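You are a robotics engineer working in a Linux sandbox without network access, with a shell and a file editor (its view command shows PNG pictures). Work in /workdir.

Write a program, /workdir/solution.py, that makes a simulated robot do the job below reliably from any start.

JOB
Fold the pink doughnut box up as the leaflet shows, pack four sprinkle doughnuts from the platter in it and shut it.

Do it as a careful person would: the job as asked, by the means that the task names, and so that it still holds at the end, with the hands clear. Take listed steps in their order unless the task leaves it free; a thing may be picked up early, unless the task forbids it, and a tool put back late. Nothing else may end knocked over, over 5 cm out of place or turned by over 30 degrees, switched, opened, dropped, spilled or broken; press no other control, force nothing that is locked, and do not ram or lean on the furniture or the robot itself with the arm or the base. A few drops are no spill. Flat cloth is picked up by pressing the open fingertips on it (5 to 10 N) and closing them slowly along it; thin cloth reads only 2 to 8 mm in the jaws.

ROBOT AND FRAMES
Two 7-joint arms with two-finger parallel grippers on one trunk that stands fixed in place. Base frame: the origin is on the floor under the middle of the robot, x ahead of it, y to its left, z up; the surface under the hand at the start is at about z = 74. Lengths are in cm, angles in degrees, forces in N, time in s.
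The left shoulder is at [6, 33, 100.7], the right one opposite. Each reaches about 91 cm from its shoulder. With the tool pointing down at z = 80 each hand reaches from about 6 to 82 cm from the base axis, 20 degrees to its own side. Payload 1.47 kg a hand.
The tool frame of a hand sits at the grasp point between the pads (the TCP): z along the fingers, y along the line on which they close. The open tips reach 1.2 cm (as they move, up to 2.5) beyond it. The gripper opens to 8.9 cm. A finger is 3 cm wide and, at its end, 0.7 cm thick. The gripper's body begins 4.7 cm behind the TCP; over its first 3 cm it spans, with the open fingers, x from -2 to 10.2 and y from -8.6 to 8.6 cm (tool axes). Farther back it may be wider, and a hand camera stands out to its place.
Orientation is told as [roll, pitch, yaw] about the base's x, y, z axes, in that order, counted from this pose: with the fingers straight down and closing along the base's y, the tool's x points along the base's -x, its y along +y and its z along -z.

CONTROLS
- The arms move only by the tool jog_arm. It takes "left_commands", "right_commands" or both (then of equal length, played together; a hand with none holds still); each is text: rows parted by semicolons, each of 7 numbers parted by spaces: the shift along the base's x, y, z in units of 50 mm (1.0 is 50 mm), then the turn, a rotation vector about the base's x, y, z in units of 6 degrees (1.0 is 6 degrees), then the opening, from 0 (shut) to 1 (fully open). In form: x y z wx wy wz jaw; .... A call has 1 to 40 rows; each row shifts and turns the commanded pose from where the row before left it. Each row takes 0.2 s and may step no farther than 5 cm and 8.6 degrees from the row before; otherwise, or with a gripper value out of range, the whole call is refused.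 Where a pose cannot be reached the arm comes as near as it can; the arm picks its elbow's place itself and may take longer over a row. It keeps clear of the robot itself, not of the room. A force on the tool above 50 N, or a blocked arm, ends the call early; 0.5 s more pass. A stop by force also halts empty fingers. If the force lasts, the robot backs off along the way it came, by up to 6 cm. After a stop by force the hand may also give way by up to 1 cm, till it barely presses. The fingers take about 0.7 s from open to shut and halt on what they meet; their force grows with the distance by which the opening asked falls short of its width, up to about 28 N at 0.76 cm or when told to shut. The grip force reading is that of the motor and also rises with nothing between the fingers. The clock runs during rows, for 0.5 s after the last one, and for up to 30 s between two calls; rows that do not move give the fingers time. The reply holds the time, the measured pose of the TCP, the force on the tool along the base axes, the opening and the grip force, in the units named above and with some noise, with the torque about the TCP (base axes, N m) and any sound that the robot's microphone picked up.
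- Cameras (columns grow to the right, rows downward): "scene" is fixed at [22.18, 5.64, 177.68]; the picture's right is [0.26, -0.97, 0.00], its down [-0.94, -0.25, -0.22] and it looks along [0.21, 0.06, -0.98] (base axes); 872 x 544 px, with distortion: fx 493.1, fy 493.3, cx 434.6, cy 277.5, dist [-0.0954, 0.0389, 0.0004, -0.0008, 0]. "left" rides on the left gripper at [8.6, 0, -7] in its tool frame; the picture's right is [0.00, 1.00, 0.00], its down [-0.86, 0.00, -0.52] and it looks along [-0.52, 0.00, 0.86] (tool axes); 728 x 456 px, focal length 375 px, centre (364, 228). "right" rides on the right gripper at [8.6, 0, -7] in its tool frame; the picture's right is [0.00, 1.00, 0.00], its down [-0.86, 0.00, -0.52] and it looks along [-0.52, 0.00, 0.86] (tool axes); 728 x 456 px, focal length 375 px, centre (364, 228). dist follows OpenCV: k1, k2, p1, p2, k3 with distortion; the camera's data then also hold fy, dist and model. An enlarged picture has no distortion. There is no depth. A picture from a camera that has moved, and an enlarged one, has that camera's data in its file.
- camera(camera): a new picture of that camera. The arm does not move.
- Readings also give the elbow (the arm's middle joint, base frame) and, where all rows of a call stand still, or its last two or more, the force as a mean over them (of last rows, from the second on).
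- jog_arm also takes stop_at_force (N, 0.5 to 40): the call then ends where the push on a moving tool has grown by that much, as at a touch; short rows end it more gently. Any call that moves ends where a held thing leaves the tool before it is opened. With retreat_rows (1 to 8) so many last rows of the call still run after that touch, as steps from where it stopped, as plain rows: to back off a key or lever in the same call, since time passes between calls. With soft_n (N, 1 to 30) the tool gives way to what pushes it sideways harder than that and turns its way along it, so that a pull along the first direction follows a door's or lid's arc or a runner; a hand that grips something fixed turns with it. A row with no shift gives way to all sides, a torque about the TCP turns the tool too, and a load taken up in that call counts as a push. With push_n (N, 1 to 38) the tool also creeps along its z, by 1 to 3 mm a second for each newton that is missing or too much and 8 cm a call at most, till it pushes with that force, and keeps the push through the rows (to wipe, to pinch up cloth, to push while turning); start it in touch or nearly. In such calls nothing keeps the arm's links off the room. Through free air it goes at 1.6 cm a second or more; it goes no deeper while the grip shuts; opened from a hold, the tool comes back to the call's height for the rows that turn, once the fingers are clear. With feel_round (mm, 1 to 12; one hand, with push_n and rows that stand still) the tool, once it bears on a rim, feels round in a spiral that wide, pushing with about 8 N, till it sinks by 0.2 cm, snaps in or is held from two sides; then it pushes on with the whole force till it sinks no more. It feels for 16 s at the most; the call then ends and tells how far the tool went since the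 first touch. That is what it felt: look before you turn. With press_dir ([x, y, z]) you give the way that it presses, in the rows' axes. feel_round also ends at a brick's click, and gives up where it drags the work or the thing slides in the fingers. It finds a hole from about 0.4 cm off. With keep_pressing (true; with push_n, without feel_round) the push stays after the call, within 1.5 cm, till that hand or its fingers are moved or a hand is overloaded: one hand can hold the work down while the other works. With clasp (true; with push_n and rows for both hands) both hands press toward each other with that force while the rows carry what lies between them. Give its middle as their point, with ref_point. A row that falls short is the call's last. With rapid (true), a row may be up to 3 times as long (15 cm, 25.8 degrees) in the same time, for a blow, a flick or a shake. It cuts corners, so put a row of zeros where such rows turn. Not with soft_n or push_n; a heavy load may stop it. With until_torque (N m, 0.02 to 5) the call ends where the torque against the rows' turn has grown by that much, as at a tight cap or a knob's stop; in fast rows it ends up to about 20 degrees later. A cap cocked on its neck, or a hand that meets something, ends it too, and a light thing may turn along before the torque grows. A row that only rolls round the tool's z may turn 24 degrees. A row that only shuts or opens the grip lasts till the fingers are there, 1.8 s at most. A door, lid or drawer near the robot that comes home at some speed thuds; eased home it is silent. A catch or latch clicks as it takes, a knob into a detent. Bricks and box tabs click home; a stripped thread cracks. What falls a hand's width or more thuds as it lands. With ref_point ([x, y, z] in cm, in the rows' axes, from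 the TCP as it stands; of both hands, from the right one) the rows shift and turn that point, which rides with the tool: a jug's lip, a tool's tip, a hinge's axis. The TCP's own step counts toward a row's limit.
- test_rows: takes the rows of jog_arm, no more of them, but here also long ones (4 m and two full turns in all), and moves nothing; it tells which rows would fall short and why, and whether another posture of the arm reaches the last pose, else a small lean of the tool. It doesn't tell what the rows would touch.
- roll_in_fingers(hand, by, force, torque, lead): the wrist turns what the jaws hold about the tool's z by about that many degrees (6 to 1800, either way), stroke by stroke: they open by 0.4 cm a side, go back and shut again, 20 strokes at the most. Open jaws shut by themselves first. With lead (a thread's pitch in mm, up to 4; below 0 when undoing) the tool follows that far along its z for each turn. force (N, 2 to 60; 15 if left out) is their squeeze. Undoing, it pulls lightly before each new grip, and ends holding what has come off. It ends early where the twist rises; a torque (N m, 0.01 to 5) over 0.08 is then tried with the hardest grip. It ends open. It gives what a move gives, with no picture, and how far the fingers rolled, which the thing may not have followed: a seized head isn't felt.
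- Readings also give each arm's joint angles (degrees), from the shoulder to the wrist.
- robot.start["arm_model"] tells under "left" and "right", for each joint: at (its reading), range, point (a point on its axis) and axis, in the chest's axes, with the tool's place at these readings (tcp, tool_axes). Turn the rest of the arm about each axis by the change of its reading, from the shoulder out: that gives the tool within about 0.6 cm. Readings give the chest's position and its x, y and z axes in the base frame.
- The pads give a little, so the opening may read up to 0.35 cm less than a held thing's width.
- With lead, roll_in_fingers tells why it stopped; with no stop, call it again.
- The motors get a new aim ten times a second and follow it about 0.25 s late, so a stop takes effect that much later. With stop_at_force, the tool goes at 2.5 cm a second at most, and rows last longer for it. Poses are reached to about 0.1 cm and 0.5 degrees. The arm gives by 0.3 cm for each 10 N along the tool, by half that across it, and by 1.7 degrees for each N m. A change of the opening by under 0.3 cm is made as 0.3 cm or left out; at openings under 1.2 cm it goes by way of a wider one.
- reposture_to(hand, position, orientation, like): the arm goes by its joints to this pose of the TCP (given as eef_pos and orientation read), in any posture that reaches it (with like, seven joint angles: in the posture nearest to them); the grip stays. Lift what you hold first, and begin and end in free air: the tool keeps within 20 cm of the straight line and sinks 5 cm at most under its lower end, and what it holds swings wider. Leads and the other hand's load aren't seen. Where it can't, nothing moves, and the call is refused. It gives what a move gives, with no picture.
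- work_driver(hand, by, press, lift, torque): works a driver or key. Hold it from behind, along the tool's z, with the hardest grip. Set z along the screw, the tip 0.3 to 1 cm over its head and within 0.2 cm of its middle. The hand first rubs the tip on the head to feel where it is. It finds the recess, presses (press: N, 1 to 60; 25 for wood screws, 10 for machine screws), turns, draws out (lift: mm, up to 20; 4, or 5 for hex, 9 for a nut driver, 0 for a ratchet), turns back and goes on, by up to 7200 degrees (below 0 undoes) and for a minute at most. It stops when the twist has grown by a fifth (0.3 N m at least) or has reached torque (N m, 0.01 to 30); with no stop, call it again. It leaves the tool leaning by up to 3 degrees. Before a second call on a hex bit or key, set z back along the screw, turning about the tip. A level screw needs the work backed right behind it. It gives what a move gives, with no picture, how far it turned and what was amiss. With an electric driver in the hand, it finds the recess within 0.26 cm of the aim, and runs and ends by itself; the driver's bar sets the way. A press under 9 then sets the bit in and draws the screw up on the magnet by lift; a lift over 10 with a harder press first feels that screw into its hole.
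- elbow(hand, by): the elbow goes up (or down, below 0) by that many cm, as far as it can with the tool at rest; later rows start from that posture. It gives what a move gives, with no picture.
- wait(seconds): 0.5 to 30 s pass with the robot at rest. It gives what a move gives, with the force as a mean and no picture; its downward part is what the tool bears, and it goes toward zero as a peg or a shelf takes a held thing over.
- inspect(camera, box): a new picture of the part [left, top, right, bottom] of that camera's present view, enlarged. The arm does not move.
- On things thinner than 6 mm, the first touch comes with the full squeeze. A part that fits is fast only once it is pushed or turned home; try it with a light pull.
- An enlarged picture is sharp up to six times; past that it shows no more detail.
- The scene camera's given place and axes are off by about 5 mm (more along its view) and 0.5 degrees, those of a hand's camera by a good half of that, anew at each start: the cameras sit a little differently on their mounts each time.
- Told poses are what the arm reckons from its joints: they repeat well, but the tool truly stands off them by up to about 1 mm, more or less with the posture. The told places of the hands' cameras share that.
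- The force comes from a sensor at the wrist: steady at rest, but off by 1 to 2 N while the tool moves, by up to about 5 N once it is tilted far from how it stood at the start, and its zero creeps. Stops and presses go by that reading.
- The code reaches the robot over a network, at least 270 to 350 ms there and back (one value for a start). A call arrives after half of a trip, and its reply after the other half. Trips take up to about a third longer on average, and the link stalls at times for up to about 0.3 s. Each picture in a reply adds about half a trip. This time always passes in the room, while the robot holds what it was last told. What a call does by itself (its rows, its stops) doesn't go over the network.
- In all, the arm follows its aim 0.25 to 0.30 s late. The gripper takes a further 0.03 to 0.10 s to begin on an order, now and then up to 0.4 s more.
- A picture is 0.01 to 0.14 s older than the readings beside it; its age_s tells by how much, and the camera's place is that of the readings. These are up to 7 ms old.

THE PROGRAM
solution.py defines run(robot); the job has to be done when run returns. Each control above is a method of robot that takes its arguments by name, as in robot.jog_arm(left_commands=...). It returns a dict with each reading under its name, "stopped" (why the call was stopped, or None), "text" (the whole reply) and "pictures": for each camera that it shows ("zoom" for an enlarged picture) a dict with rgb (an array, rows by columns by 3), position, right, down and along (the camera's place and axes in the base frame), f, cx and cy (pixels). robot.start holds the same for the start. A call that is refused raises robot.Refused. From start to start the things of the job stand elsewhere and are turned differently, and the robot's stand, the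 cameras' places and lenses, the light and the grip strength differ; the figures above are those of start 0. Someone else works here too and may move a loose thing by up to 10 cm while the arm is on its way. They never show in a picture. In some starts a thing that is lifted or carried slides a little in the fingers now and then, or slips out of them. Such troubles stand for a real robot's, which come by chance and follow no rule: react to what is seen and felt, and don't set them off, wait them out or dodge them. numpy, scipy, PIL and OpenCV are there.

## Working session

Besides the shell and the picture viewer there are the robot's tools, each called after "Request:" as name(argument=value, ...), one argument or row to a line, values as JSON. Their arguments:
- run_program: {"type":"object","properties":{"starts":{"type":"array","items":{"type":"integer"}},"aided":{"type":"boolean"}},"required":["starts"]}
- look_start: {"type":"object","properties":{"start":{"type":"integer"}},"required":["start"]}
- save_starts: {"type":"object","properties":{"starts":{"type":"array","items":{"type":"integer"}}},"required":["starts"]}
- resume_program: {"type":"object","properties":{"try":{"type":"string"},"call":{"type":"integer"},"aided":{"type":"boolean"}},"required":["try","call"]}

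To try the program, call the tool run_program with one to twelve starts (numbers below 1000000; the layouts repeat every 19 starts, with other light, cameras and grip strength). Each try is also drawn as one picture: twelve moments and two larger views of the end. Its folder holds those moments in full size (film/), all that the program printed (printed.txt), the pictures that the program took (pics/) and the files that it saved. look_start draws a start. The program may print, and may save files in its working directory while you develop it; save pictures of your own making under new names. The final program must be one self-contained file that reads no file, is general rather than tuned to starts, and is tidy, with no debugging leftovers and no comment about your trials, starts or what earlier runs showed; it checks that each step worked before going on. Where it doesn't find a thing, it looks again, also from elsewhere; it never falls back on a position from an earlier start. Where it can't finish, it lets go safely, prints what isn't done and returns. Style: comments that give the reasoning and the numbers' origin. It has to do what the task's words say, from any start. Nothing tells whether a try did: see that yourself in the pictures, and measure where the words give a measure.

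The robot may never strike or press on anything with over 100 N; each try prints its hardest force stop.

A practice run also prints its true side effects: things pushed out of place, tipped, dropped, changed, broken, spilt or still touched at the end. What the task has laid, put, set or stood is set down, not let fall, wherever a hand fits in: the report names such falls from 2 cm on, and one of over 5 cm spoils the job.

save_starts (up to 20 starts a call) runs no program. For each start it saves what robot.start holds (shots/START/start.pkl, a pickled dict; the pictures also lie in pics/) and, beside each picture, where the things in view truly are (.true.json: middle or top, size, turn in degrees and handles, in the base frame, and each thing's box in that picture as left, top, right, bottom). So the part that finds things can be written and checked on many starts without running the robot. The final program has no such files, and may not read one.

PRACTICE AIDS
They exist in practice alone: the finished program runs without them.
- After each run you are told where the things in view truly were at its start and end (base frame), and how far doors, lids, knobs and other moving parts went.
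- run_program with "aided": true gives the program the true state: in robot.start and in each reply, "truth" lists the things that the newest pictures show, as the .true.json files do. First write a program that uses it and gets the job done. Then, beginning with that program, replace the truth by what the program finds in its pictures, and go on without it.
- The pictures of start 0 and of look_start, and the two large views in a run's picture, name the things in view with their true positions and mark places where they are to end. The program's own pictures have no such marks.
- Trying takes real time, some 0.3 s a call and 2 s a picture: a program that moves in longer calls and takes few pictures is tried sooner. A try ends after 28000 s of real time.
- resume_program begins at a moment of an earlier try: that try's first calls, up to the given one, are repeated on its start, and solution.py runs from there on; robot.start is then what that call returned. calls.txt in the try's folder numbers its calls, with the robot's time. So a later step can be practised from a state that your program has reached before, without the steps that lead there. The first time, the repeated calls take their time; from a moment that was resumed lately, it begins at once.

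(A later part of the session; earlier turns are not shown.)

```bash
cd /workdir; python3 -c "
import json,pickle,numpy as np
for s in range(19):
    T={}
    d=pickle.load(open(f'shots/{s}/start.pkl','rb'))
    don={}
    for c in ['scene','left','right']:
        for t in json.load(open(f'shots/{s}/pics/000_{c}.true.json'))['things']:
            T[t['name']]=t
            if 'sprinkle' in t['name']: don[tuple(t['centre'])]=t
    b=T['pink doughnut box']; p=T.get('platter',{})
    print(s,b['centre'],b['size'],b['yaw'],'| pl',p.get('centre'),p.get('size'),p.get('yaw'),len(don),[v['size'] for v in don.values()][:1],d['left_eef_pos'],d['right_eef_pos'], d['chest position'], d['scene']['position'] if 'scene' in d else d['pictures']['scene']['position'])
    print('    ',[k.replace('pink doughnut box','') for k in T][11:], list(don))
"; cat shots/2/pics/000_scene.true.json
```

```text
0 [50.6, 16.0, 74.1] [15.3, 16.3, 0.3] 2.0 | pl [43.7, -13.0, 74.9] [19.2, 19.2, 1.8] 138.0 4 [[4.8, 4.8, 2.3]] [43.84, 14.87, 103.78] [42.87, -17.42, 106.33] [-0.0, 0.0, 100.71] [ 22.18   5.64 177.68]
     [' right side', ' right front ear'] [(38.3, -13.2, 75.7), (49.2, -12.8, 75.7), (43.4, -7.5, 75.7), (43.9, -18.5, 75.7)]
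1 [45.6, 20.7, 74.1] [15.3, 16.3, 0.3] 28.0 | pl None None None 4 [[4.8, 4.8, 2.3]] [48.86, 21.49, 99.51] [43.31, -16.33, 103.04] [-0.02, 0.01, 100.71] [ 30.59  -5.64 181.  ]
     [' left front ear', ' left back ear'] [(56.5, -17.3, 75.7), (59.3, -6.7, 75.7), (63.3, -13.3, 75.7), (52.6, -10.6, 75.7)]
2 [36.8, 15.8, 74.1] [15.3, 16.3, 0.3] -30.0 | pl [46.7, -27.0, 74.9] [19.2, 19.2, 1.8] 46.0 4 [[4.8, 4.8, 2.3]] [37.45, 11.4, 106.51] [39.79, -23.67, 106.84] [0.0, 0.01, 100.69] [ -1.45  73.08 140.93]
     [' left front ear', ' right back ear'] [(46.7, -21.6, 75.7), (52.3, -26.9, 75.7), (41.3, -27.1, 75.7), (46.7, -32.6, 75.7)]
3 [44.5, 15.9, 74.1] [15.3, 16.3, 0.3] 9.0 | pl [45.5, -18.4, 74.9] [19.2, 19.2, 1.8] -151.0 4 [[4.7, 4.9, 2.2]] [44.6, 12.35, 98.58] [42.66, -18.0, 102.67] [-0.01, 0.0, 100.7] [ 19.72  -6.66 177.57]
     [' back wall', ' left back ear'] [(40.2, -16.9, 75.7), (50.7, -20.0, 75.7), (43.9, -23.6, 75.7), (47.1, -13.1, 75.7)]
4 [66.8, 22.6, 74.1] [15.3, 16.3, 0.3] -8.0 | pl [64.1, -25.3, 74.9] [19.2, 19.2, 1.8] -50.0 4 [[4.9, 4.7, 2.3]] [43.49, 15.92, 107.22] [38.38, -25.86, 107.42] [-0.0, 0.01, 100.69] [ 37.05  24.12 181.77]
     [] [(64.6, -19.9, 75.7), (63.6, -30.9, 75.7), (69.5, -25.9, 75.7), (58.6, -24.8, 75.7)]
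5 [44.6, 11.7, 74.1] [15.3, 16.3, 0.3] 23.0 | pl [49.9, -25.2, 74.9] [19.2, 19.2, 1.8] 43.0 4 [[4.8, 4.8, 2.3]] [45.7, 7.13, 104.32] [50.26, -29.57, 97.84] [-0.0, 0.01, 100.69] [ 16.51 148.57 171.65]
     [' back wall', ' left back ear'] [(50.2, -19.8, 75.7), (49.6, -30.8, 75.7), (44.4, -25.0, 75.7), (55.4, -25.4, 75.7)]
6 [49.6, 26.7, 74.1] [15.3, 16.3, 0.3] 4.0 | pl [51.6, -10.8, 74.9] [19.2, 19.2, 1.8] -56.0 4 [[4.9, 4.7, 2.3]] [43.14, 26.34, 104.91] [44.23, -13.58, 100.86] [-0.0, 0.01, 100.68] [ 13.15  35.53 208.81]
     [' inner wall', ' right back ear'] [(52.7, -5.4, 75.7), (50.6, -16.2, 75.7), (46.2, -9.6, 75.7), (57.0, -11.9, 75.7)]
7 [45.6, 14.4, 74.1] [15.3, 16.3, 0.3] 17.0 | pl [45.4, -34.0, 74.9] [19.2, 19.2, 1.8] -107.0 4 [[4.8, 4.8, 2.3]] [50.95, 2.58, 105.82] [41.25, -49.03, 103.93] [0.01, -0.0, 100.69] [ 15.46 -82.95 192.47]
     ['leaflet', ' back wall'] [(47.9, -38.8, 75.7), (50.3, -31.4, 75.7), (40.5, -36.6, 75.7), (42.9, -29.0, 75.7)]
8 [43.2, 29.8, 74.1] [15.3, 16.3, 0.3] -21.0 | pl [43.2, -2.1, 74.9] [19.2, 19.2, 1.8] 92.0 4 [[4.8, 4.8, 2.3]] [55.74, 32.08, 100.12] [45.43, -9.05, 98.4] [-0.0, 0.03, 100.71] [-11.45 -17.77 141.51]
     [' front wall', ' left back ear'] [(39.3, 1.6, 75.7), (39.5, -6.1, 75.7), (47.2, -6.0, 75.7), (47.0, 1.9, 75.7)]
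9 [50.6, 27.2, 74.1] [15.3, 16.3, 0.3] -22.0 | pl [54.0, -17.2, 74.9] [19.2, 19.2, 1.8] 51.0 4 [[4.8, 4.8, 2.3]] [41.73, 19.92, 106.08] [42.02, -19.47, 108.14] [0.0, 0.01, 100.71] [ 19.43  36.18 176.32]
     [' left back ear', ' back wall'] [(53.6, -11.8, 75.7), (48.6, -17.7, 75.7), (59.6, -16.6, 75.7), (54.6, -22.7, 75.7)]
10 [58.6, 4.8, 74.1] [15.3, 16.3, 0.3] 37.0 | pl None None None 4 [[4.9, 4.7, 2.3]] [49.3, 0.54, 98.26] [38.13, -40.22, 106.0] [0.0, -0.0, 100.7] [ 33.    -7.59 179.04]
     [' inner wall', ' lid'] [(48.9, -36.5, 75.7), (52.9, -29.9, 75.7), (46.1, -25.8, 75.7), (42.2, -32.5, 75.7)]
11 [32.3, 15.5, 74.1] [15.3, 16.3, 0.3] -15.0 | pl [39.4, -17.7, 74.9] [19.2, 19.2, 1.8] -102.0 4 [[4.8, 4.8, 2.3]] [45.76, 6.74, 99.05] [54.18, -29.72, 98.45] [-0.0, 0.01, 100.7] [  3.43  76.63 141.65]
     ['leaflet', ' left side'] [(42.3, -22.3, 75.7), (36.4, -13.0, 75.7), (34.8, -20.7, 75.7), (44.0, -14.7, 75.7)]
12 [56.4, 23.8, 74.1] [15.3, 16.3, 0.3] 64.0 | pl [48.9, -18.5, 74.9] [19.2, 19.2, 1.8] 176.0 4 [[4.8, 4.8, 2.3]] [43.11, 16.92, 100.93] [42.74, -17.66, 107.2] [-0.0, -0.01, 100.7] [ 29.2  -10.6  178.95]
     [' front wall', ' right side'] [(53.1, -14.9, 75.7), (45.2, -14.4, 75.7), (44.8, -22.1, 75.7), (52.5, -22.7, 75.7)]
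13 [35.8, 18.6, 74.1] [15.3, 16.3, 0.3] -32.0 | pl [45.2, -16.0, 74.9] [19.2, 19.2, 1.8] 4.0 4 [[4.8, 4.8, 2.3]] [45.21, 9.81, 104.5] [39.95, -23.38, 105.97] [0.02, -0.01, 100.7] [ 13.96 -93.99 215.53]
     [' inner wall', ' left side'] [(48.9, -12.0, 75.7), (41.5, -20.1, 75.7), (41.1, -12.4, 75.7), (49.4, -19.7, 75.7)]
14 [34.1, 10.2, 74.1] [15.3, 16.3, 0.3] -22.0 | pl [44.7, -16.5, 74.9] [19.2, 19.2, 1.8] -154.0 4 [[4.7, 4.9, 2.2]] [38.27, 8.44, 107.89] [50.08, -32.34, 99.33] [-0.0, -0.01, 100.69] [  3.16   3.22 210.75]
     [' inner wall', ' left front ear'] [(39.5, -14.7, 75.7), (49.9, -18.4, 75.7), (46.6, -11.3, 75.7), (42.9, -21.7, 75.7)]
15 [50.9, 18.0, 74.1] [15.3, 16.3, 0.3] 40.0 | pl [54.3, -16.0, 74.9] [19.2, 19.2, 1.8] -62.0 4 [[4.9, 4.7, 2.3]] [38.24, 8.51, 107.51] [58.61, -29.17, 97.77] [0.01, -0.01, 100.69] [ 31.02  42.14 177.66]
     [' inner wall', ' lid'] [(55.9, -10.7, 75.7), (59.5, -17.6, 75.7), (49.0, -14.3, 75.7), (52.7, -21.3, 75.7)]
16 [45.8, 17.9, 74.1] [15.3, 16.3, 0.3] -15.0 | pl None None None 4 [[4.8, 4.8, 2.3]] [44.8, 11.52, 99.17] [40.18, -22.96, 108.1] [-0.0, 0.01, 100.72] [ 15.58  80.92 141.79]
     [' right back ear', ' left back ear'] [(54.8, -23.4, 75.7), (52.1, -12.7, 75.7), (48.1, -19.4, 75.7), (58.8, -16.6, 75.7)]
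17 [37.2, 24.2, 74.1] [15.3, 16.3, 0.3] -8.0 | pl [44.1, -13.3, 74.9] [19.2, 19.2, 1.8] -28.0 4 [[4.9, 4.7, 2.3]] [49.33, 24.87, 98.79] [42.51, -18.34, 104.76] [0.0, -0.02, 100.69] [ 22.35  21.74 178.22]
     [' wall top', ' lid'] [(42.6, -8.1, 75.7), (49.4, -11.8, 75.7), (38.8, -14.8, 75.7), (45.7, -18.6, 75.7)]
18 [37.9, 15.5, 74.1] [15.3, 16.3, 0.3] 8.0 | pl [50.4, -20.8, 74.9] [19.2, 19.2, 1.8] 123.0 4 [[4.8, 4.8, 2.3]] [37.7, 10.73, 108.08] [54.16, -34.59, 99.05] [-0.01, 0.02, 100.7] [ -0.46 -10.99 210.46]
     [' back wall', ' left back ear'] [(55.8, -22.0, 75.7), (51.6, -15.4, 75.7), (45.1, -19.6, 75.7), (49.3, -26.1, 75.7)]
{"time_s": 0.0, "things": [{"name": "pink doughnut box", "centre": [36.8, 15.8, 74.1], "size": [15.3, 16.3, 0.3], "yaw": -30.0, "tilt": 0, "foot_top_z": [74.0, 74.3], "box": [406, 278, 556, 378]}, {"name": "sprinkle doughnut", "centre": [46.7, -21.6, 75.7], "size": [4.8, 4.8, 2.3], "yaw": -104.0, "tilt": 0, "foot_top_z": [74.6, 76.9], "box": [542, 169, 571, 191]}, {"name": "pink doughnut box inside", "top": [36.9, 16.0, 74.3], "size": [12.6, 12.6], "yaw": -30.0}, {"name": "sprinkle doughnut", "centre": [52.3, -26.9, 75.7], "size": [4.7, 4.9, 2.2], "yaw": 116.0, "tilt": 0, "foot_top_z": [74.6, 76.8], "box": [532, 148, 559, 169]}, {"name": "sprinkle doughnut", "centre": [41.3, -27.1, 75.7], "size": [4.9, 4.7, 2.3], "yaw": -174.0, "tilt": 0, "foot_top_z": [74.6, 76.9], "box": [583, 167, 612, 189]}, {"name": "sprinkle doughnut", "centre": [46.7, -32.6, 75.7], "size": [4.8, 4.8, 2.3], "yaw": 46.0, "tilt": 0, "foot_top_z": [74.6, 76.9], "box": [573, 146, 598, 167]}, {"name": "platter", "centre": [46.7, -27.0, 74.9], "size": [19.2, 19.2, 1.8], "yaw": 46.0, "tilt": 0, "foot_top_z": [74.0, 75.8], "box": [511, 141, 638, 202]}, {"name": "pink doughnut box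 front wall", "centre": [31.4, 6.6, 74.2], "moves": "turns", "axis": [-0.86, 0.51, 0.0], "pivot": [32.7, 8.8, 74.1], "now": -0.0, "shut_open": [90.0, 0.0], "box": [508, 269, 589, 346]}, {"name": "pink doughnut box right side", "centre": [45.7, 10.7, 74.1], "moves": "turns", "axis": [-0.51, -0.86, 0.0], "pivot": [43.4, 12.0, 74.1], "now": -0.0, "shut_open": [90.0, 0.0], "box": [398, 259, 505, 302]}, {"name": "pink doughnut box right front ear", "centre": [40.2, 1.4, 74.2], "handles": [[38.7, -0.3, 74.2]], "moves": "turns", "axis": [-0.86, 0.51, 0.0], "pivot": [41.8, 3.9, 74.2], "now": -0.0, "shut_open": [90.0, 0.0], "box": [492, 253, 539, 278]}, {"name": "pink doughnut box wall top", "centre": [30.0, 4.1, 74.2], "moves": "turns", "axis": [-0.86, 0.51, 0.0], "pivot": [30.1, 4.4, 74.2], "now": -0.0, "shut_open": [90.0, 0.0], "box": [538, 270, 590, 335]}, {"name": "pink doughnut box inner wall", "centre": [28.5, 1.6, 74.2], "handles": [[27.7, 0.2, 74.2]], "moves": "turns", "axis": [-0.86, 0.51, 0.0], "pivot": [29.8, 3.8, 74.2], "now": -0.0, "shut_open": [90.0, 0.0], "box": [542, 264, 619, 334]}, {"name": "pink doughnut box left side", "centre": [28.0, 21.0, 74.1], "moves": "turns", "axis": [0.51, 0.86, 0.0], "pivot": [30.2, 19.7, 74.1], "now": -0.0, "shut_open": [90.0, 0.0], "box": [447, 345, 572, 406]}, {"name": "pink doughnut box back wall", "centre": [42.3, 25.1, 74.1], "moves": "turns", "axis": [0.86, -0.51, 0.0], "pivot": [41.0, 22.9, 74.1], "now": 0.0, "shut_open": [90.0, 0.0], "box": [373, 303, 445, 389]}, {"name": "pink doughnut box left front ear", "centre": [22.6, 11.7, 74.2], "handles": [[22.3, 9.2, 74.2]], "moves": "turns", "axis": [-0.86, 0.51, 0.0], "pivot": [24.0, 14.3, 74.1], "now": 0.0, "shut_open": [90.0, 0.0], "box": [554, 336, 605, 371]}, {"name": "pink doughnut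 box right back ear", "centre": [51.0, 19.9, 74.1], "handles": [[51.8, 22.0, 74.1]], "moves": "turns", "axis": [0.86, -0.51, 0.0], "pivot": [49.7, 17.4, 74.1], "now": 0.0, "shut_open": [90.0, 0.0], "box": [363, 282, 408, 312]}]}
```

```bash
cd /workdir; cat > solution.py <<'E'
import numpy as np
from PIL import Image
def run(robot):
    for t in robot.start.get('truth',[]): print(t)
    r=robot.inspect(camera='scene',box=[140,40,450,340]); 
    for i,b in enumerate([[150,120,270,220],[220,90,340,190],[300,60,420,160],[170,180,290,280],[250,150,370,250],[330,110,450,210],[220,220,340,320],[320,170,440,270]]):
        r=robot.inspect(camera='scene',box=b)
    print(r['text'])
E
python3 -c "
import json
for s in range(19):
    for c in ['scene','left','right']:
        for t in json.load(open(f'shots/{s}/pics/000_{c}.true.json'))['things']:
            if any(k in t['name'] for k in ['lid','leaflet','flap','tuck']) : print(s,c,t)
" | head -30
```

```text
7 scene {'name': 'leaflet', 'centre': [78.9, -3.5, 87.3], 'size': [42.0, 19.3, 26.5], 'yaw': -72.0, 'tilt': 0, 'foot_top_z': [74.0, 100.5], 'box': [459, 92, 672, 322]}
7 left {'name': 'leaflet', 'centre': [78.9, -3.5, 87.3], 'size': [42.0, 19.3, 26.5], 'yaw': -72.0, 'tilt': 0, 'foot_top_z': [74.0, 100.5], 'box': [139, 211, 531, 456]}
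7 right {'name': 'leaflet', 'centre': [78.9, -3.5, 87.3], 'size': [42.0, 19.3, 26.5], 'yaw': -72.0, 'tilt': 0, 'foot_top_z': [74.0, 100.5], 'box': [572, 312, 728, 456]}
8 scene {'name': 'leaflet', 'centre': [75.0, 28.7, 87.3], 'size': [42.0, 19.3, 26.5], 'yaw': -102.0, 'tilt': 0, 'foot_top_z': [74.0, 100.5], 'box': [386, 38, 655, 302]}
8 scene {'name': 'pink doughnut box right lid wing', 'centre': [59.4, 46.3, 74.1], 'handles': [[61.3, 46.8, 74.1]], 'moves': 'turns', 'axis': [-0.36, -0.93, 0.0], 'pivot': [57.5, 46.7, 74.1], 'now': 0.0, 'shut_open': [90.0, 0.0], 'box': [344, 210, 391, 253]}
8 scene {'name': 'pink doughnut box lid', 'centre': [50.8, 49.3, 74.1], 'moves': 'turns', 'axis': [0.93, -0.36, 0.0], 'pivot': [48.0, 42.1, 74.1], 'now': 0.0, 'shut_open': [90.0, 0.0], 'box': [265, 211, 384, 287]}
8 left {'name': 'leaflet', 'centre': [75.0, 28.7, 87.3], 'size': [42.0, 19.3, 26.5], 'yaw': -102.0, 'tilt': 0, 'foot_top_z': [74.0, 100.5], 'box': [0, 175, 550, 456]}
8 left {'name': 'pink doughnut box right lid wing', 'centre': [59.4, 46.3, 74.1], 'handles': [[61.3, 46.8, 74.1]], 'moves': 'turns', 'axis': [-0.36, -0.93, 0.0], 'pivot': [57.5, 46.7, 74.1], 'now': 0.0, 'shut_open': [90.0, 0.0], 'box': [456, 107, 592, 196]}
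8 left {'name': 'pink doughnut box lid', 'centre': [50.8, 49.3, 74.1], 'moves': 'turns', 'axis': [0.93, -0.36, 0.0], 'pivot': [48.0, 42.1, 74.1], 'now': 0.0, 'shut_open': [90.0, 0.0], 'box': [454, 0, 724, 166]}
8 right {'name': 'leaflet', 'centre': [75.0, 28.7, 87.3], 'size': [42.0, 19.3, 26.5], 'yaw': -102.0, 'tilt': 0, 'foot_top_z': [74.0, 100.5], 'box': [478, 274, 728, 456]}
8 right {'name': 'pink doughnut box right lid wing', 'centre': [59.4, 46.3, 74.1], 'handles': [[61.3, 46.8, 74.1]], 'moves': 'turns', 'axis': [-0.36, -0.93, 0.0], 'pivot': [57.5, 46.7, 74.1], 'now': 0.0, 'shut_open': [90.0, 0.0]}
8 right {'name': 'pink doughnut box lid', 'centre': [50.8, 49.3, 74.1], 'moves': 'turns', 'axis': [0.93, -0.36, 0.0], 'pivot': [48.0, 42.1, 74.1], 'now': 0.0, 'shut_open': [90.0, 0.0]}
10 scene {'name': 'pink doughnut box left lid wing', 'centre': [38.5, 16.2, 74.1], 'handles': [[36.5, 16.2, 74.1]], 'moves': 'turns', 'axis': [-0.6, 0.8, 0.0], 'pivot': [40.2, 17.2, 74.1], 'now': 0.0, 'shut_open': [90.0, 0.0], 'box': [262, 341, 328, 402]}
10 scene {'name': 'pink doughnut box lid', 'centre': [46.0, 21.5, 74.1], 'moves': 'turns', 'axis': [0.8, 0.6, 0.0], 'pivot': [50.6, 15.4, 74.1], 'now': 0.0, 'shut_open': [90.0, 0.0], 'box': [204, 301, 308, 393]}
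10 left {'name': 'pink doughnut box left lid wing', 'centre': [38.5, 16.2, 74.1], 'handles': [[36.5, 16.2, 74.1]], 'moves': 'turns', 'axis': [-0.6, 0.8, 0.0], 'pivot': [40.2, 17.2, 74.1], 'now': 0.0, 'shut_open': [90.0, 0.0], 'box': [507, 0, 595, 59]}
10 left {'name': 'pink doughnut box lid', 'centre': [46.0, 21.5, 74.1], 'moves': 'turns', 'axis': [0.8, 0.6, 0.0], 'pivot': [50.6, 15.4, 74.1], 'now': 0.0, 'shut_open': [90.0, 0.0], 'box': [503, 0, 728, 202]}
10 right {'name': 'pink doughnut box left lid wing', 'centre': [38.5, 16.2, 74.1], 'handles': [[36.5, 16.2, 74.1]], 'moves': 'turns', 'axis': [-0.6, 0.8, 0.0], 'pivot': [40.2, 17.2, 74.1], 'now': 0.0, 'shut_open': [90.0, 0.0]}
10 right {'name': 'pink doughnut box lid', 'centre': [46.0, 21.5, 74.1], 'moves': 'turns', 'axis': [0.8, 0.6, 0.0], 'pivot': [50.6, 15.4, 74.1], 'now': 0.0, 'shut_open': [90.0, 0.0]}
11 scene {'name': 'leaflet', 'centre': [70.2, 23.1, 87.3], 'size': [42.0, 19.3, 26.5], 'yaw': -85.0, 'tilt': 0, 'foot_top_z': [74.0, 100.5], 'box': [162, 101, 407, 363]}
11 left {'name': 'leaflet', 'centre': [70.2, 23.1, 87.3], 'size': [42.0, 19.3, 26.5], 'yaw': -85.0, 'tilt': 0, 'foot_top_z': [74.0, 100.5], 'box': [308, 249, 728, 456]}
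11 right {'name': 'leaflet', 'centre': [70.2, 23.1, 87.3], 'size': [42.0, 19.3, 26.5], 'yaw': -85.0, 'tilt': 0, 'foot_top_z': [74.0, 100.5], 'box': [635, 209, 728, 351]}
12 scene {'name': 'pink doughnut box left lid wing', 'centre': [33.3, 24.7, 74.1], 'handles': [[31.6, 23.8, 74.1]], 'moves': 'turns', 'axis': [-0.9, 0.43, 0.0], 'pivot': [34.4, 26.3, 74.1], 'now': 0.0, 'shut_open': [90.0, 0.0], 'box': [353, 255, 406, 276]}
12 scene {'name': 'pink doughnut box lid', 'centre': [37.6, 32.8, 74.1], 'moves': 'turns', 'axis': [0.43, 0.9, 0.0], 'pivot': [44.5, 29.5, 74.1], 'now': -0.0, 'shut_open': [90.0, 0.0], 'box': [347, 211, 408, 262]}
12 left {'name': 'pink doughnut box left lid wing', 'centre': [33.3, 24.7, 74.1], 'handles': [[31.6, 23.8, 74.1]], 'moves': 'turns', 'axis': [-0.9, 0.43, 0.0], 'pivot': [34.4, 26.3, 74.1], 'now': 0.0, 'shut_open': [90.0, 0.0], 'box': [419, 0, 484, 86]}
12 left {'name': 'pink doughnut box lid', 'centre': [37.6, 32.8, 74.1], 'moves': 'turns', 'axis': [0.43, 0.9, 0.0], 'pivot': [44.5, 29.5, 74.1], 'now': -0.0, 'shut_open': [90.0, 0.0], 'box': [432, 0, 691, 160]}
12 right {'name': 'pink doughnut box left lid wing', 'centre': [33.3, 24.7, 74.1], 'handles': [[31.6, 23.8, 74.1]], 'moves': 'turns', 'axis': [-0.9, 0.43, 0.0], 'pivot': [34.4, 26.3, 74.1], 'now': 0.0, 'shut_open': [90.0, 0.0]}
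12 right {'name': 'pink doughnut box lid', 'centre': [37.6, 32.8, 74.1], 'moves': 'turns', 'axis': [0.43, 0.9, 0.0], 'pivot': [44.5, 29.5, 74.1], 'now': -0.0, 'shut_open': [90.0, 0.0]}
13 scene {'name': 'leaflet', 'centre': [73.6, 11.1, 87.3], 'size': [42.0, 19.3, 26.5], 'yaw': -76.0, 'tilt': 0, 'foot_top_z': [74.0, 100.5], 'box': [484, 140, 636, 336]}
13 left {'name': 'leaflet', 'centre': [73.6, 11.1, 87.3], 'size': [42.0, 19.3, 26.5], 'yaw': -76.0, 'tilt': 0, 'foot_top_z': [74.0, 100.5], 'box': [205, 227, 558, 456]}
13 right {'name': 'leaflet', 'centre': [73.6, 11.1, 87.3], 'size': [42.0, 19.3, 26.5], 'yaw': -76.0, 'tilt': 0, 'foot_top_z': [74.0, 100.5], 'box': [449, 267, 728, 456]}Exception ignored on flushing sys.stdout:
BrokenPipeError: [Errno 32] Broken pipe
```

Request:
run_program(
  starts=[2],
  aided=true,
)

```text
start 2: the program ran to its end; ended at 5 s after 9 calls; force stops 0; side effects: none; picture: runs/002_start2/film.png
truly, at the start (base frame, cm): pink doughnut box middle [36.8, 15.8, 74.1], turned -30.0 degrees; sprinkle doughnut middle [46.7, -21.6, 75.7], turned -104.0 degrees; pink doughnut box inside top [36.9, 16.0, 74.3], turned -30.0 degrees; sprinkle doughnut middle [52.3, -26.9, 75.7], turned 116.0 degrees; sprinkle doughnut middle [41.3, -27.1, 75.7], turned -174.0 degrees; sprinkle doughnut middle [46.7, -32.6, 75.7], turned 46.0 degrees; platter middle [46.7, -27.0, 74.9], turned 46.0 degrees; pink doughnut box front wall middle [31.4, 6.6, 74.2], turned to -0.0 degrees (shut 90.0, open 0.0); pink doughnut box right side middle [45.7, 10.7, 74.1], turned to -0.0 degrees (shut 90.0, open 0.0); pink doughnut box right front ear middle [40.2, 1.4, 74.2], turned to -0.0 degrees (shut 90.0, open 0.0); pink doughnut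 box wall top middle [30.0, 4.1, 74.2], turned to -0.0 degrees (shut 90.0, open 0.0); pink doughnut box inner wall middle [28.5, 1.6, 74.2], turned to -0.0 degrees (shut 90.0, open 0.0); pink doughnut box left side middle [28.0, 21.0, 74.1], turned to -0.0 degrees (shut 90.0, open 0.0); pink doughnut box back wall middle [42.3, 25.1, 74.1], turned to 0.0 degrees (shut 90.0, open 0.0); pink doughnut box left front ear middle [22.6, 11.7, 74.2], turned to 0.0 degrees (shut 90.0, open 0.0); pink doughnut box right back ear middle [51.0, 19.9, 74.1], turned to 0.0 degrees (shut 90.0, open 0.0)
truly, at the end (base frame, cm): pink doughnut box middle [36.8, 15.8, 74.1], turned -30.0 degrees; sprinkle doughnut middle [46.7, -21.6, 75.7], turned -104.0 degrees; pink doughnut box inside top [36.9, 16.0, 74.3], turned -30.0 degrees; sprinkle doughnut middle [52.3, -26.9, 75.7], turned 116.0 degrees; sprinkle doughnut middle [41.3, -27.1, 75.7], turned -174.0 degrees; sprinkle doughnut middle [46.7, -32.6, 75.7], turned 46.0 degrees; platter middle [46.7, -27.0, 74.9], turned 46.0 degrees; pink doughnut box front wall middle [31.4, 6.6, 74.2], turned to -0.0 degrees (shut 90.0, open 0.0); pink doughnut box right side middle [45.7, 10.7, 74.1], turned to -0.0 degrees (shut 90.0, open 0.0); pink doughnut box right front ear middle [40.2, 1.4, 74.2], turned to -0.0 degrees (shut 90.0, open 0.0); pink doughnut box wall top middle [30.0, 4.1, 74.2], turned to -0.0 degrees (shut 90.0, open 0.0); pink doughnut box inner wall middle [28.5, 1.6, 74.2], turned to -0.0 degrees (shut 90.0, open 0.0); pink doughnut box left side middle [28.0, 21.0, 74.1], turned to -0.0 degrees (shut 90.0, open 0.0); pink doughnut box back wall middle [42.3, 25.1, 74.1], turned to 0.0 degrees (shut 90.0, open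 0.0); pink doughnut box left front ear middle [22.6, 11.7, 74.2], turned to 0.0 degrees (shut 90.0, open 0.0); pink doughnut box right back ear middle [51.0, 19.9, 74.1], turned to 0.0 degrees (shut 90.0, open 0.0)
truly, parts that move: pink doughnut box front wall turns from 90 (shut) to 0 (open) degrees: -0 at the start, -0 to -0 on the way, -0 at the end; pink doughnut box right side turns from 90 (shut) to 0 (open) degrees: -0 at the start, -0 to -0 on the way, -0 at the end; pink doughnut box right front ear turns from 90 (shut) to 0 (open) degrees: -0 at the start, -0 to -0 on the way, -0 at the end; pink doughnut box wall top turns from 90 (shut) to 0 (open) degrees: -0 at the start, -0 to -0 on the way, -0 at the end; pink doughnut box inner wall turns from 90 (shut) to 0 (open) degrees: -0 at the start, -0 to -0 on the way, -0 at the end; pink doughnut box left side turns from 90 (shut) to 0 (open) degrees: -0 at the start, -0 to -0 on the way, -0 at the end; pink doughnut box back wall turns from 90 (shut) to 0 (open) degrees: 0 at the start, 0 to 0 on the way, 0 at the end; pink doughnut box left front ear turns from 90 (shut) to 0 (open) degrees: 0 at the start, 0 to 0 on the way, 0 at the end
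[74.6, 76.9]}
{'name': 'pink doughnut box inside', 'top': [36.9, 16.0, 74.3], 'size': [12.6, 12.6], 'yaw': -30.0}
{'name': 'sprinkle doughnut', 'centre': [52.3, -26.9, 75.7], 'size': [4.7, 4.9, 2.2], 'yaw': 116.0, 'tilt': 0, 'foot_top_z': [74.6, 76.8]}
{'name': 'sprinkle doughnut', 'centre': [41.3, -27.1, 75.7], 'size': [4.9, 4.7, 2.3], 'yaw': -174.0, 'tilt': 0, 'foot_top_z': [74.6, 76.9]}
{'name': 'sprinkle doughnut', 'centre': [46.7, -32.6, 75.7], 'size': [4.8, 4.8, 2.3], 'yaw': 46.0, 'tilt': 0, 'foot_top_z': [74.6, 76.9]}
{'name': 'platter', 'centre': [46.7, -27.0, 74.9], 'size': [19.2, 19.2, 1.8], 'yaw': 46.0, 'tilt': 0, 'foot_top_z': [74.0, 75.8]}
{'name': 'pink doughnut box front wall', 'centre': [31.4, 6.6, 74.2], 'moves': 'turns', 'axis': [-0.86, 0.51, 0.0], 'pivot': [32.7, 8.8, 74.1], 'now': -0.0, 'shut_open': [90.0, 0.0]}
{'name': 'pink doughnut box right side', 'centre': [45.7, 10.7, 74.1], 'moves': 'turns', 'axis': [-0.51, -0.86, 0.0], 'pivot': [43.4, 12.0, 74.1], 'now': -0.0, 'shut_open': [90.0, 0.0]}
{'name': 'pink doughnut box right front ear', 'centre': [40.2, 1.4, 74.2], 'handles': [[38.7, -0.3, 74.2]], 'moves': 'turns', 'axis': [-0.86, 0.51, 0.0], 'pivot': [41.8, 3.9, 74.2], 'now': -0.0, 'shut_open': [90.0, 0.0]}
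{'name': 'pink doughnut box wall top', 'centre': [30.0, 4.1, 74.2], 'moves': 'turns', 'axis': [-0.86, 0.51, 0.0], 'pivot': [30.1, 4.4, 74.2], 'now': -0.0, 'shut_open': [90.0, 0.0]}
{'name': 'pink doughnut box inner wall', 'centre': [28.5, 1.6, 74.2], 'handles': [[27.7, 0.2, 74.2]], 'moves': 'turns', 'axis': [-0.86, 0.51, 0.0], 'pivot': [29.8, 3.8, 74.2], 'now': -0.0, 'shut_open': [90.0, 0.0]}
{'name': 'pink doughnut box left side', 'centre': [28.0, 21.0, 74.1], 'moves': 'turns', 'axis': [0.51, 0.86, 0.0], 'pivot': [30.2, 19.7, 74.1], 'now': -0.0, 'shut_open': [90.0, 0.0]}
{'name': 'pink doughnut box back wall', 'centre': [42.3, 25.1, 74.1], 'moves': 'turns', 'axis': [0.86, -0.51, 0.0], 'pivot': [41.0, 22.9, 74.1], 'now': 0.0, 'shut_open': [90.0, 0.0]}
{'name': 'pink doughnut box left front ear', 'centre': [22.6, 11.7, 74.2], 'handles': [[22.3, 9.2, 74.2]], 'moves': 'turns', 'axis': [-0.86, 0.51, 0.0], 'pivot': [24.0, 14.3, 74.1], 'now': 0.0, 'shut_open': [90.0, 0.0]}
{'name': 'pink doughnut box right back ear', 'centre': [51.0, 19.9, 74.1], 'handles': [[51.8, 22.0, 74.1]], 'moves': 'turns', 'axis': [0.86, -0.51, 0.0], 'pivot': [49.7, 17.4, 74.1], 'now': 0.0, 'shut_open': [90.0, 0.0]}
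5.42 times; it has an f, cx and cy of its own
```

```bash
cd /workdir; ls -R runs/002_start2 | head -50; cat runs/002_start2/calls.txt; python3 -c "
from PIL import Image
import glob
fs=sorted(glob.glob('runs/002_start2/pics/*zoom*.png'))
for f in fs: print(f, Image.open(f).size)
"
```

```text
runs/002_start2:
calls.txt
film
film.png
pics
printed.txt
solution.py

runs/002_start2/film:
00_0s.png
01_0s.png
02_0s.png
03_0s.png
04_0s.png
05_0s.png
06_5s.png
07_5s.png
08_5s.png
09_5s.png
10_5s.png
11_5s.png

runs/002_start2/pics:
000_left.json
000_left.png
000_right.json
000_right.png
000_scene.json
000_scene.png
001_zoom.json
001_zoom.png
002_zoom.json
002_zoom.png
003_zoom.json
003_zoom.png
004_zoom.json
004_zoom.png
005_zoom.json
005_zoom.png
006_zoom.json
006_zoom.png
007_zoom.json
007_zoom.png
008_zoom.json
008_zoom.png
009_zoom.json
009_zoom.png
1 0.2 s inspect
2 0.7 s inspect
3 1.3 s inspect
4 1.8 s inspect
5 2.3 s inspect
6 2.8 s inspect
7 3.3 s inspect
8 3.8 s inspect
9 4.3 s inspect
runs/002_start2/pics/001_zoom.png (872, 545)
runs/002_start2/pics/002_zoom.png (872, 545)
runs/002_start2/pics/003_zoom.png (872, 545)
runs/002_start2/pics/004_zoom.png (872, 545)
runs/002_start2/pics/005_zoom.png (872, 545)
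runs/002_start2/pics/006_zoom.png (872, 545)
runs/002_start2/pics/007_zoom.png (872, 545)
runs/002_start2/pics/008_zoom.png (872, 545)
runs/002_start2/pics/009_zoom.png (872, 545)
```

```bash
cd /workdir; python3 -c "
from PIL import Image
W=Image.new('RGB',(872*2,545*3))
for i,k in enumerate([2,3,4,5,6,7]):
    W.paste(Image.open(f'runs/002_start2/pics/00{k}_zoom.png'),(872*(i%2),545*(i//2)))
W.save('v/leaf.png')
"
```

```text
(no output)
```

View /workdir/v/leaf.png

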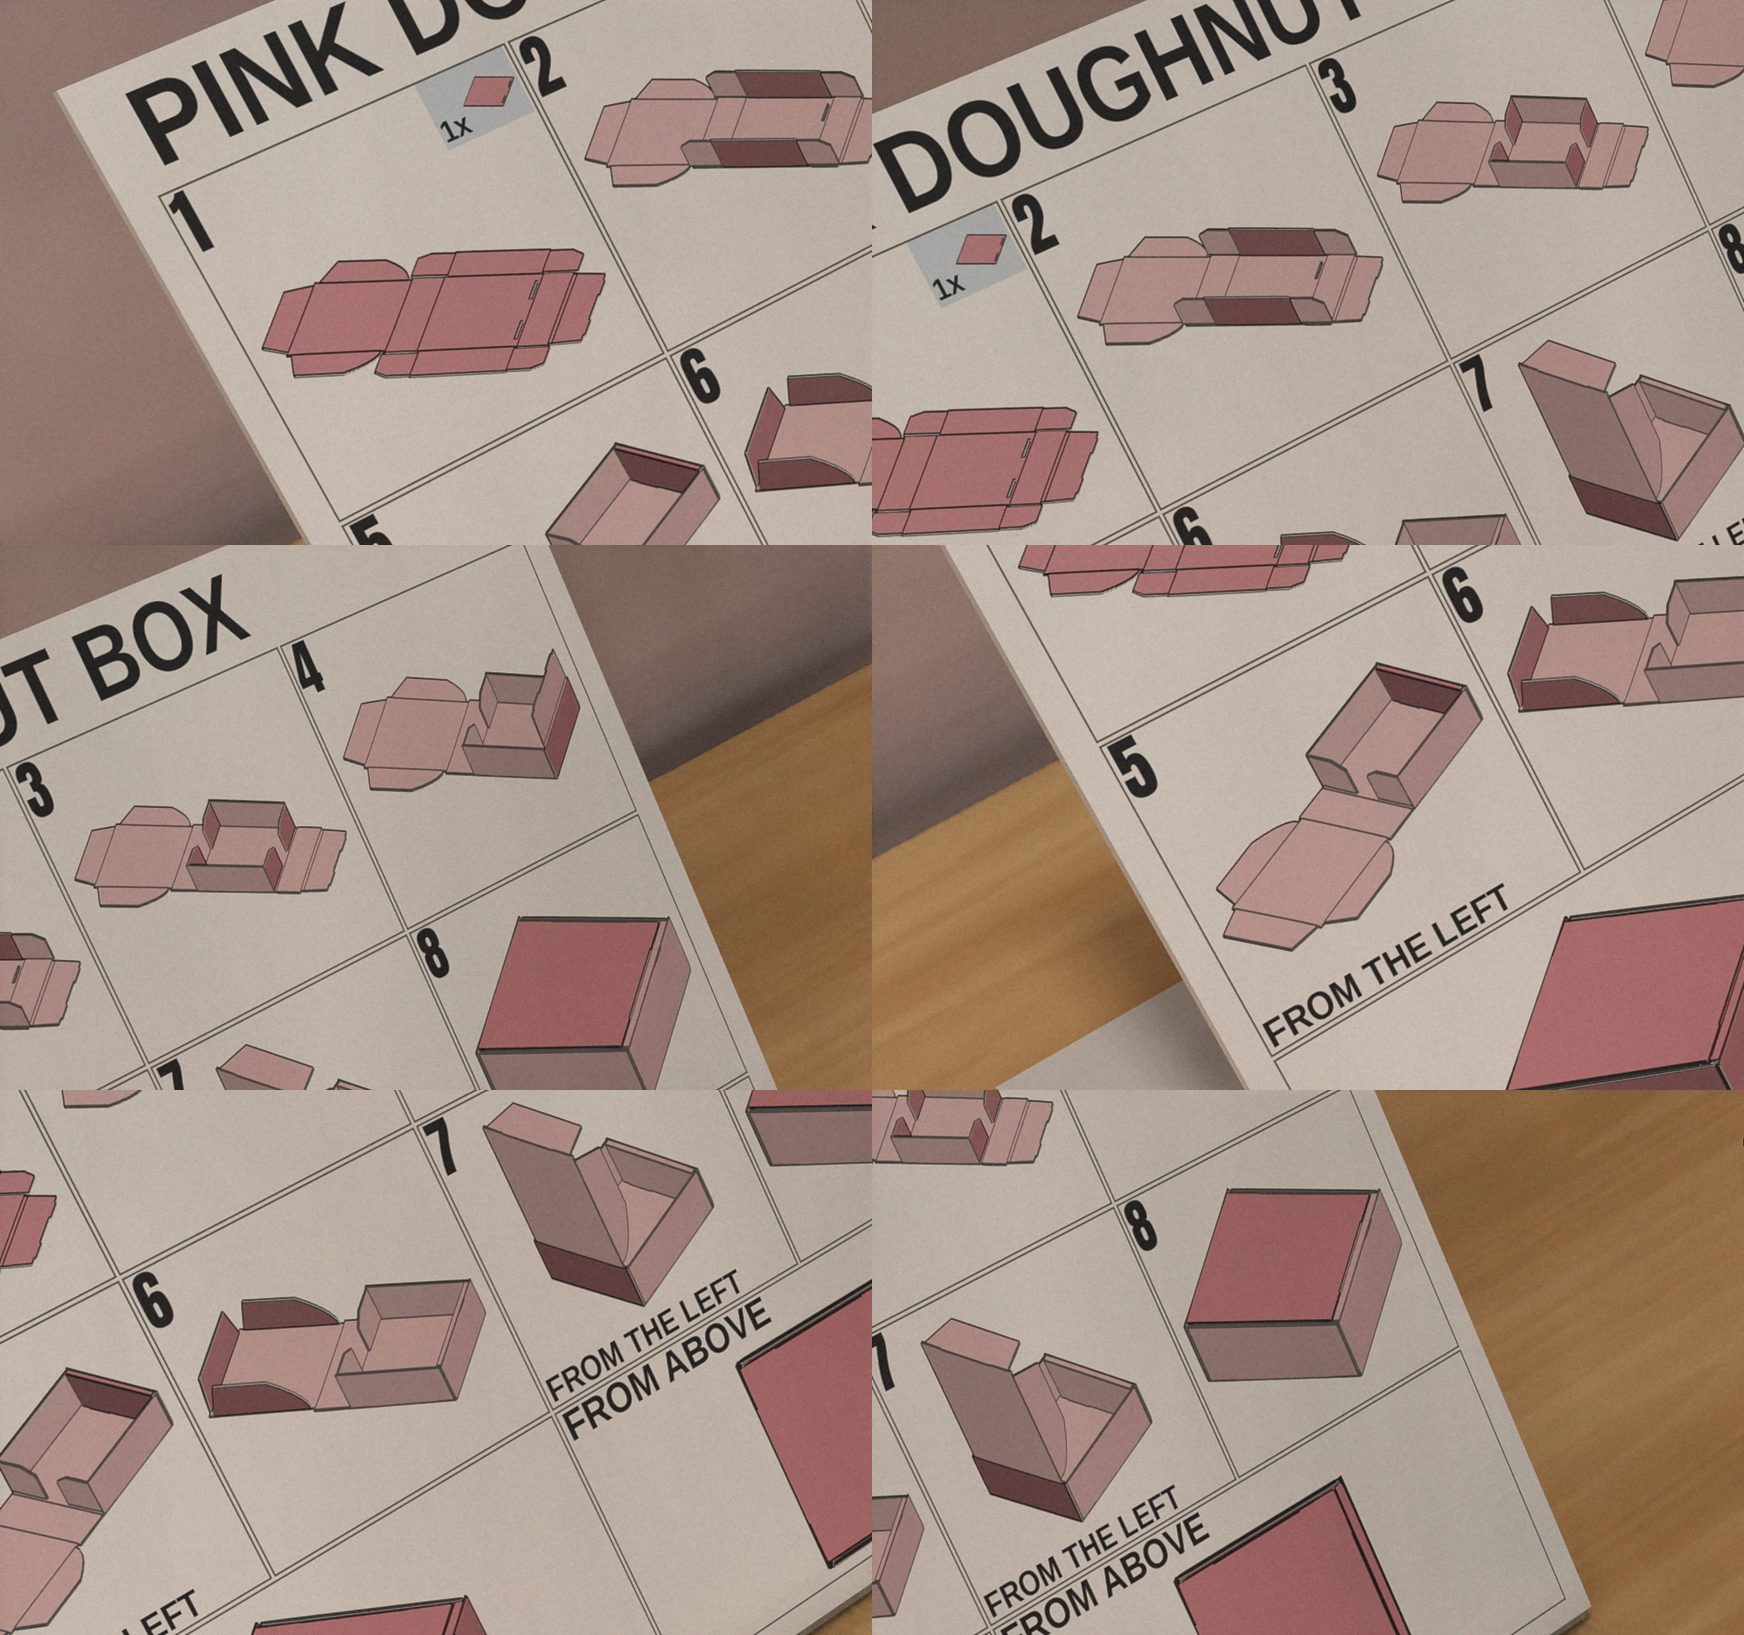

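```bash
cd /workdir; cat > dev_util.py <<'E'
import numpy as np, cv2, json, pickle
from PIL import Image
def load_start(s):
    d=pickle.load(open(f'/workdir/shots/{s}/start.pkl','rb'))
    T={}
    for c in ['scene','left','right']:
        for t in json.load(open(f'/workdir/shots/{s}/pics/000_{c}.true.json'))['things']:
            T[t['name'].replace('pink doughnut box ','')]=t
    return d,T
def load_pic(path):
    p=json.load(open(path[:-4]+'.json'))
    p={k:(np.array(v) if isinstance(v,list) else v) for k,v in p.items()}
    p['rgb']=np.array(Image.open(path).convert('RGB'))
    return p
def project(p,P):
    d=np.asarray(P,float)-p['position']
    z=d@p['along']; x=d@p['right']/z; y=d@p['down']/z
    if p.get('dist') is not None:
        k1,k2,p1,p2,k3=p['dist']; r2=x*x+y*y
        g=1+k1*r2+k2*r2*r2+k3*r2**3
        x,y=x*g+2*p1*x*y+p2*(r2+2*x*x), y*g+p1*(r2+2*y*y)+2*p2*x*y
    u=p['cx']+p['f']*x; v=p['cy']+p.get('fy',p['f'])*y
    u=np.where(z>0,u,-1e4)
    return np.stack([u,v],-1)
def rectify(p,z=74.2,x=(10,100),y=(-60,70),res=4):
    X,Y=np.meshgrid(np.arange(x[1],x[0],-1/res),np.arange(y[1],y[0],-1/res),indexing='ij')
    uv=project(p,np.stack([X,Y,np.full_like(X,z)],-1)).astype(np.float32)
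    return cv2.remap(p['rgb'],uv[...,0],uv[...,1],cv2.INTER_LINEAR)
E
python3 -c "
from dev_util import *
ims=[]
for s in range(19):
    d,T=load_start(s)
    im=rectify(d['pictures']['scene'],res=3.4)
    for x in range(20,100,20): cv2.line(im,(0,int((100-x)*3.4)),(10,int((100-x)*3.4)),(0,255,0),1)
    cv2.line(im,(int(70*3.4),290),(int(70*3.4),306),(0,255,0),1)
    cv2.putText(im,str(s),(15,25),0,0.9,(255,255,0),2); ims.append(im)
ims.append(ims[0]*0)
Image.fromarray(np.vstack([np.hstack(ims[i:i+4]) for i in range(0,20,4)])).save('v/lay.png')
"
```

```text
(no output)
```

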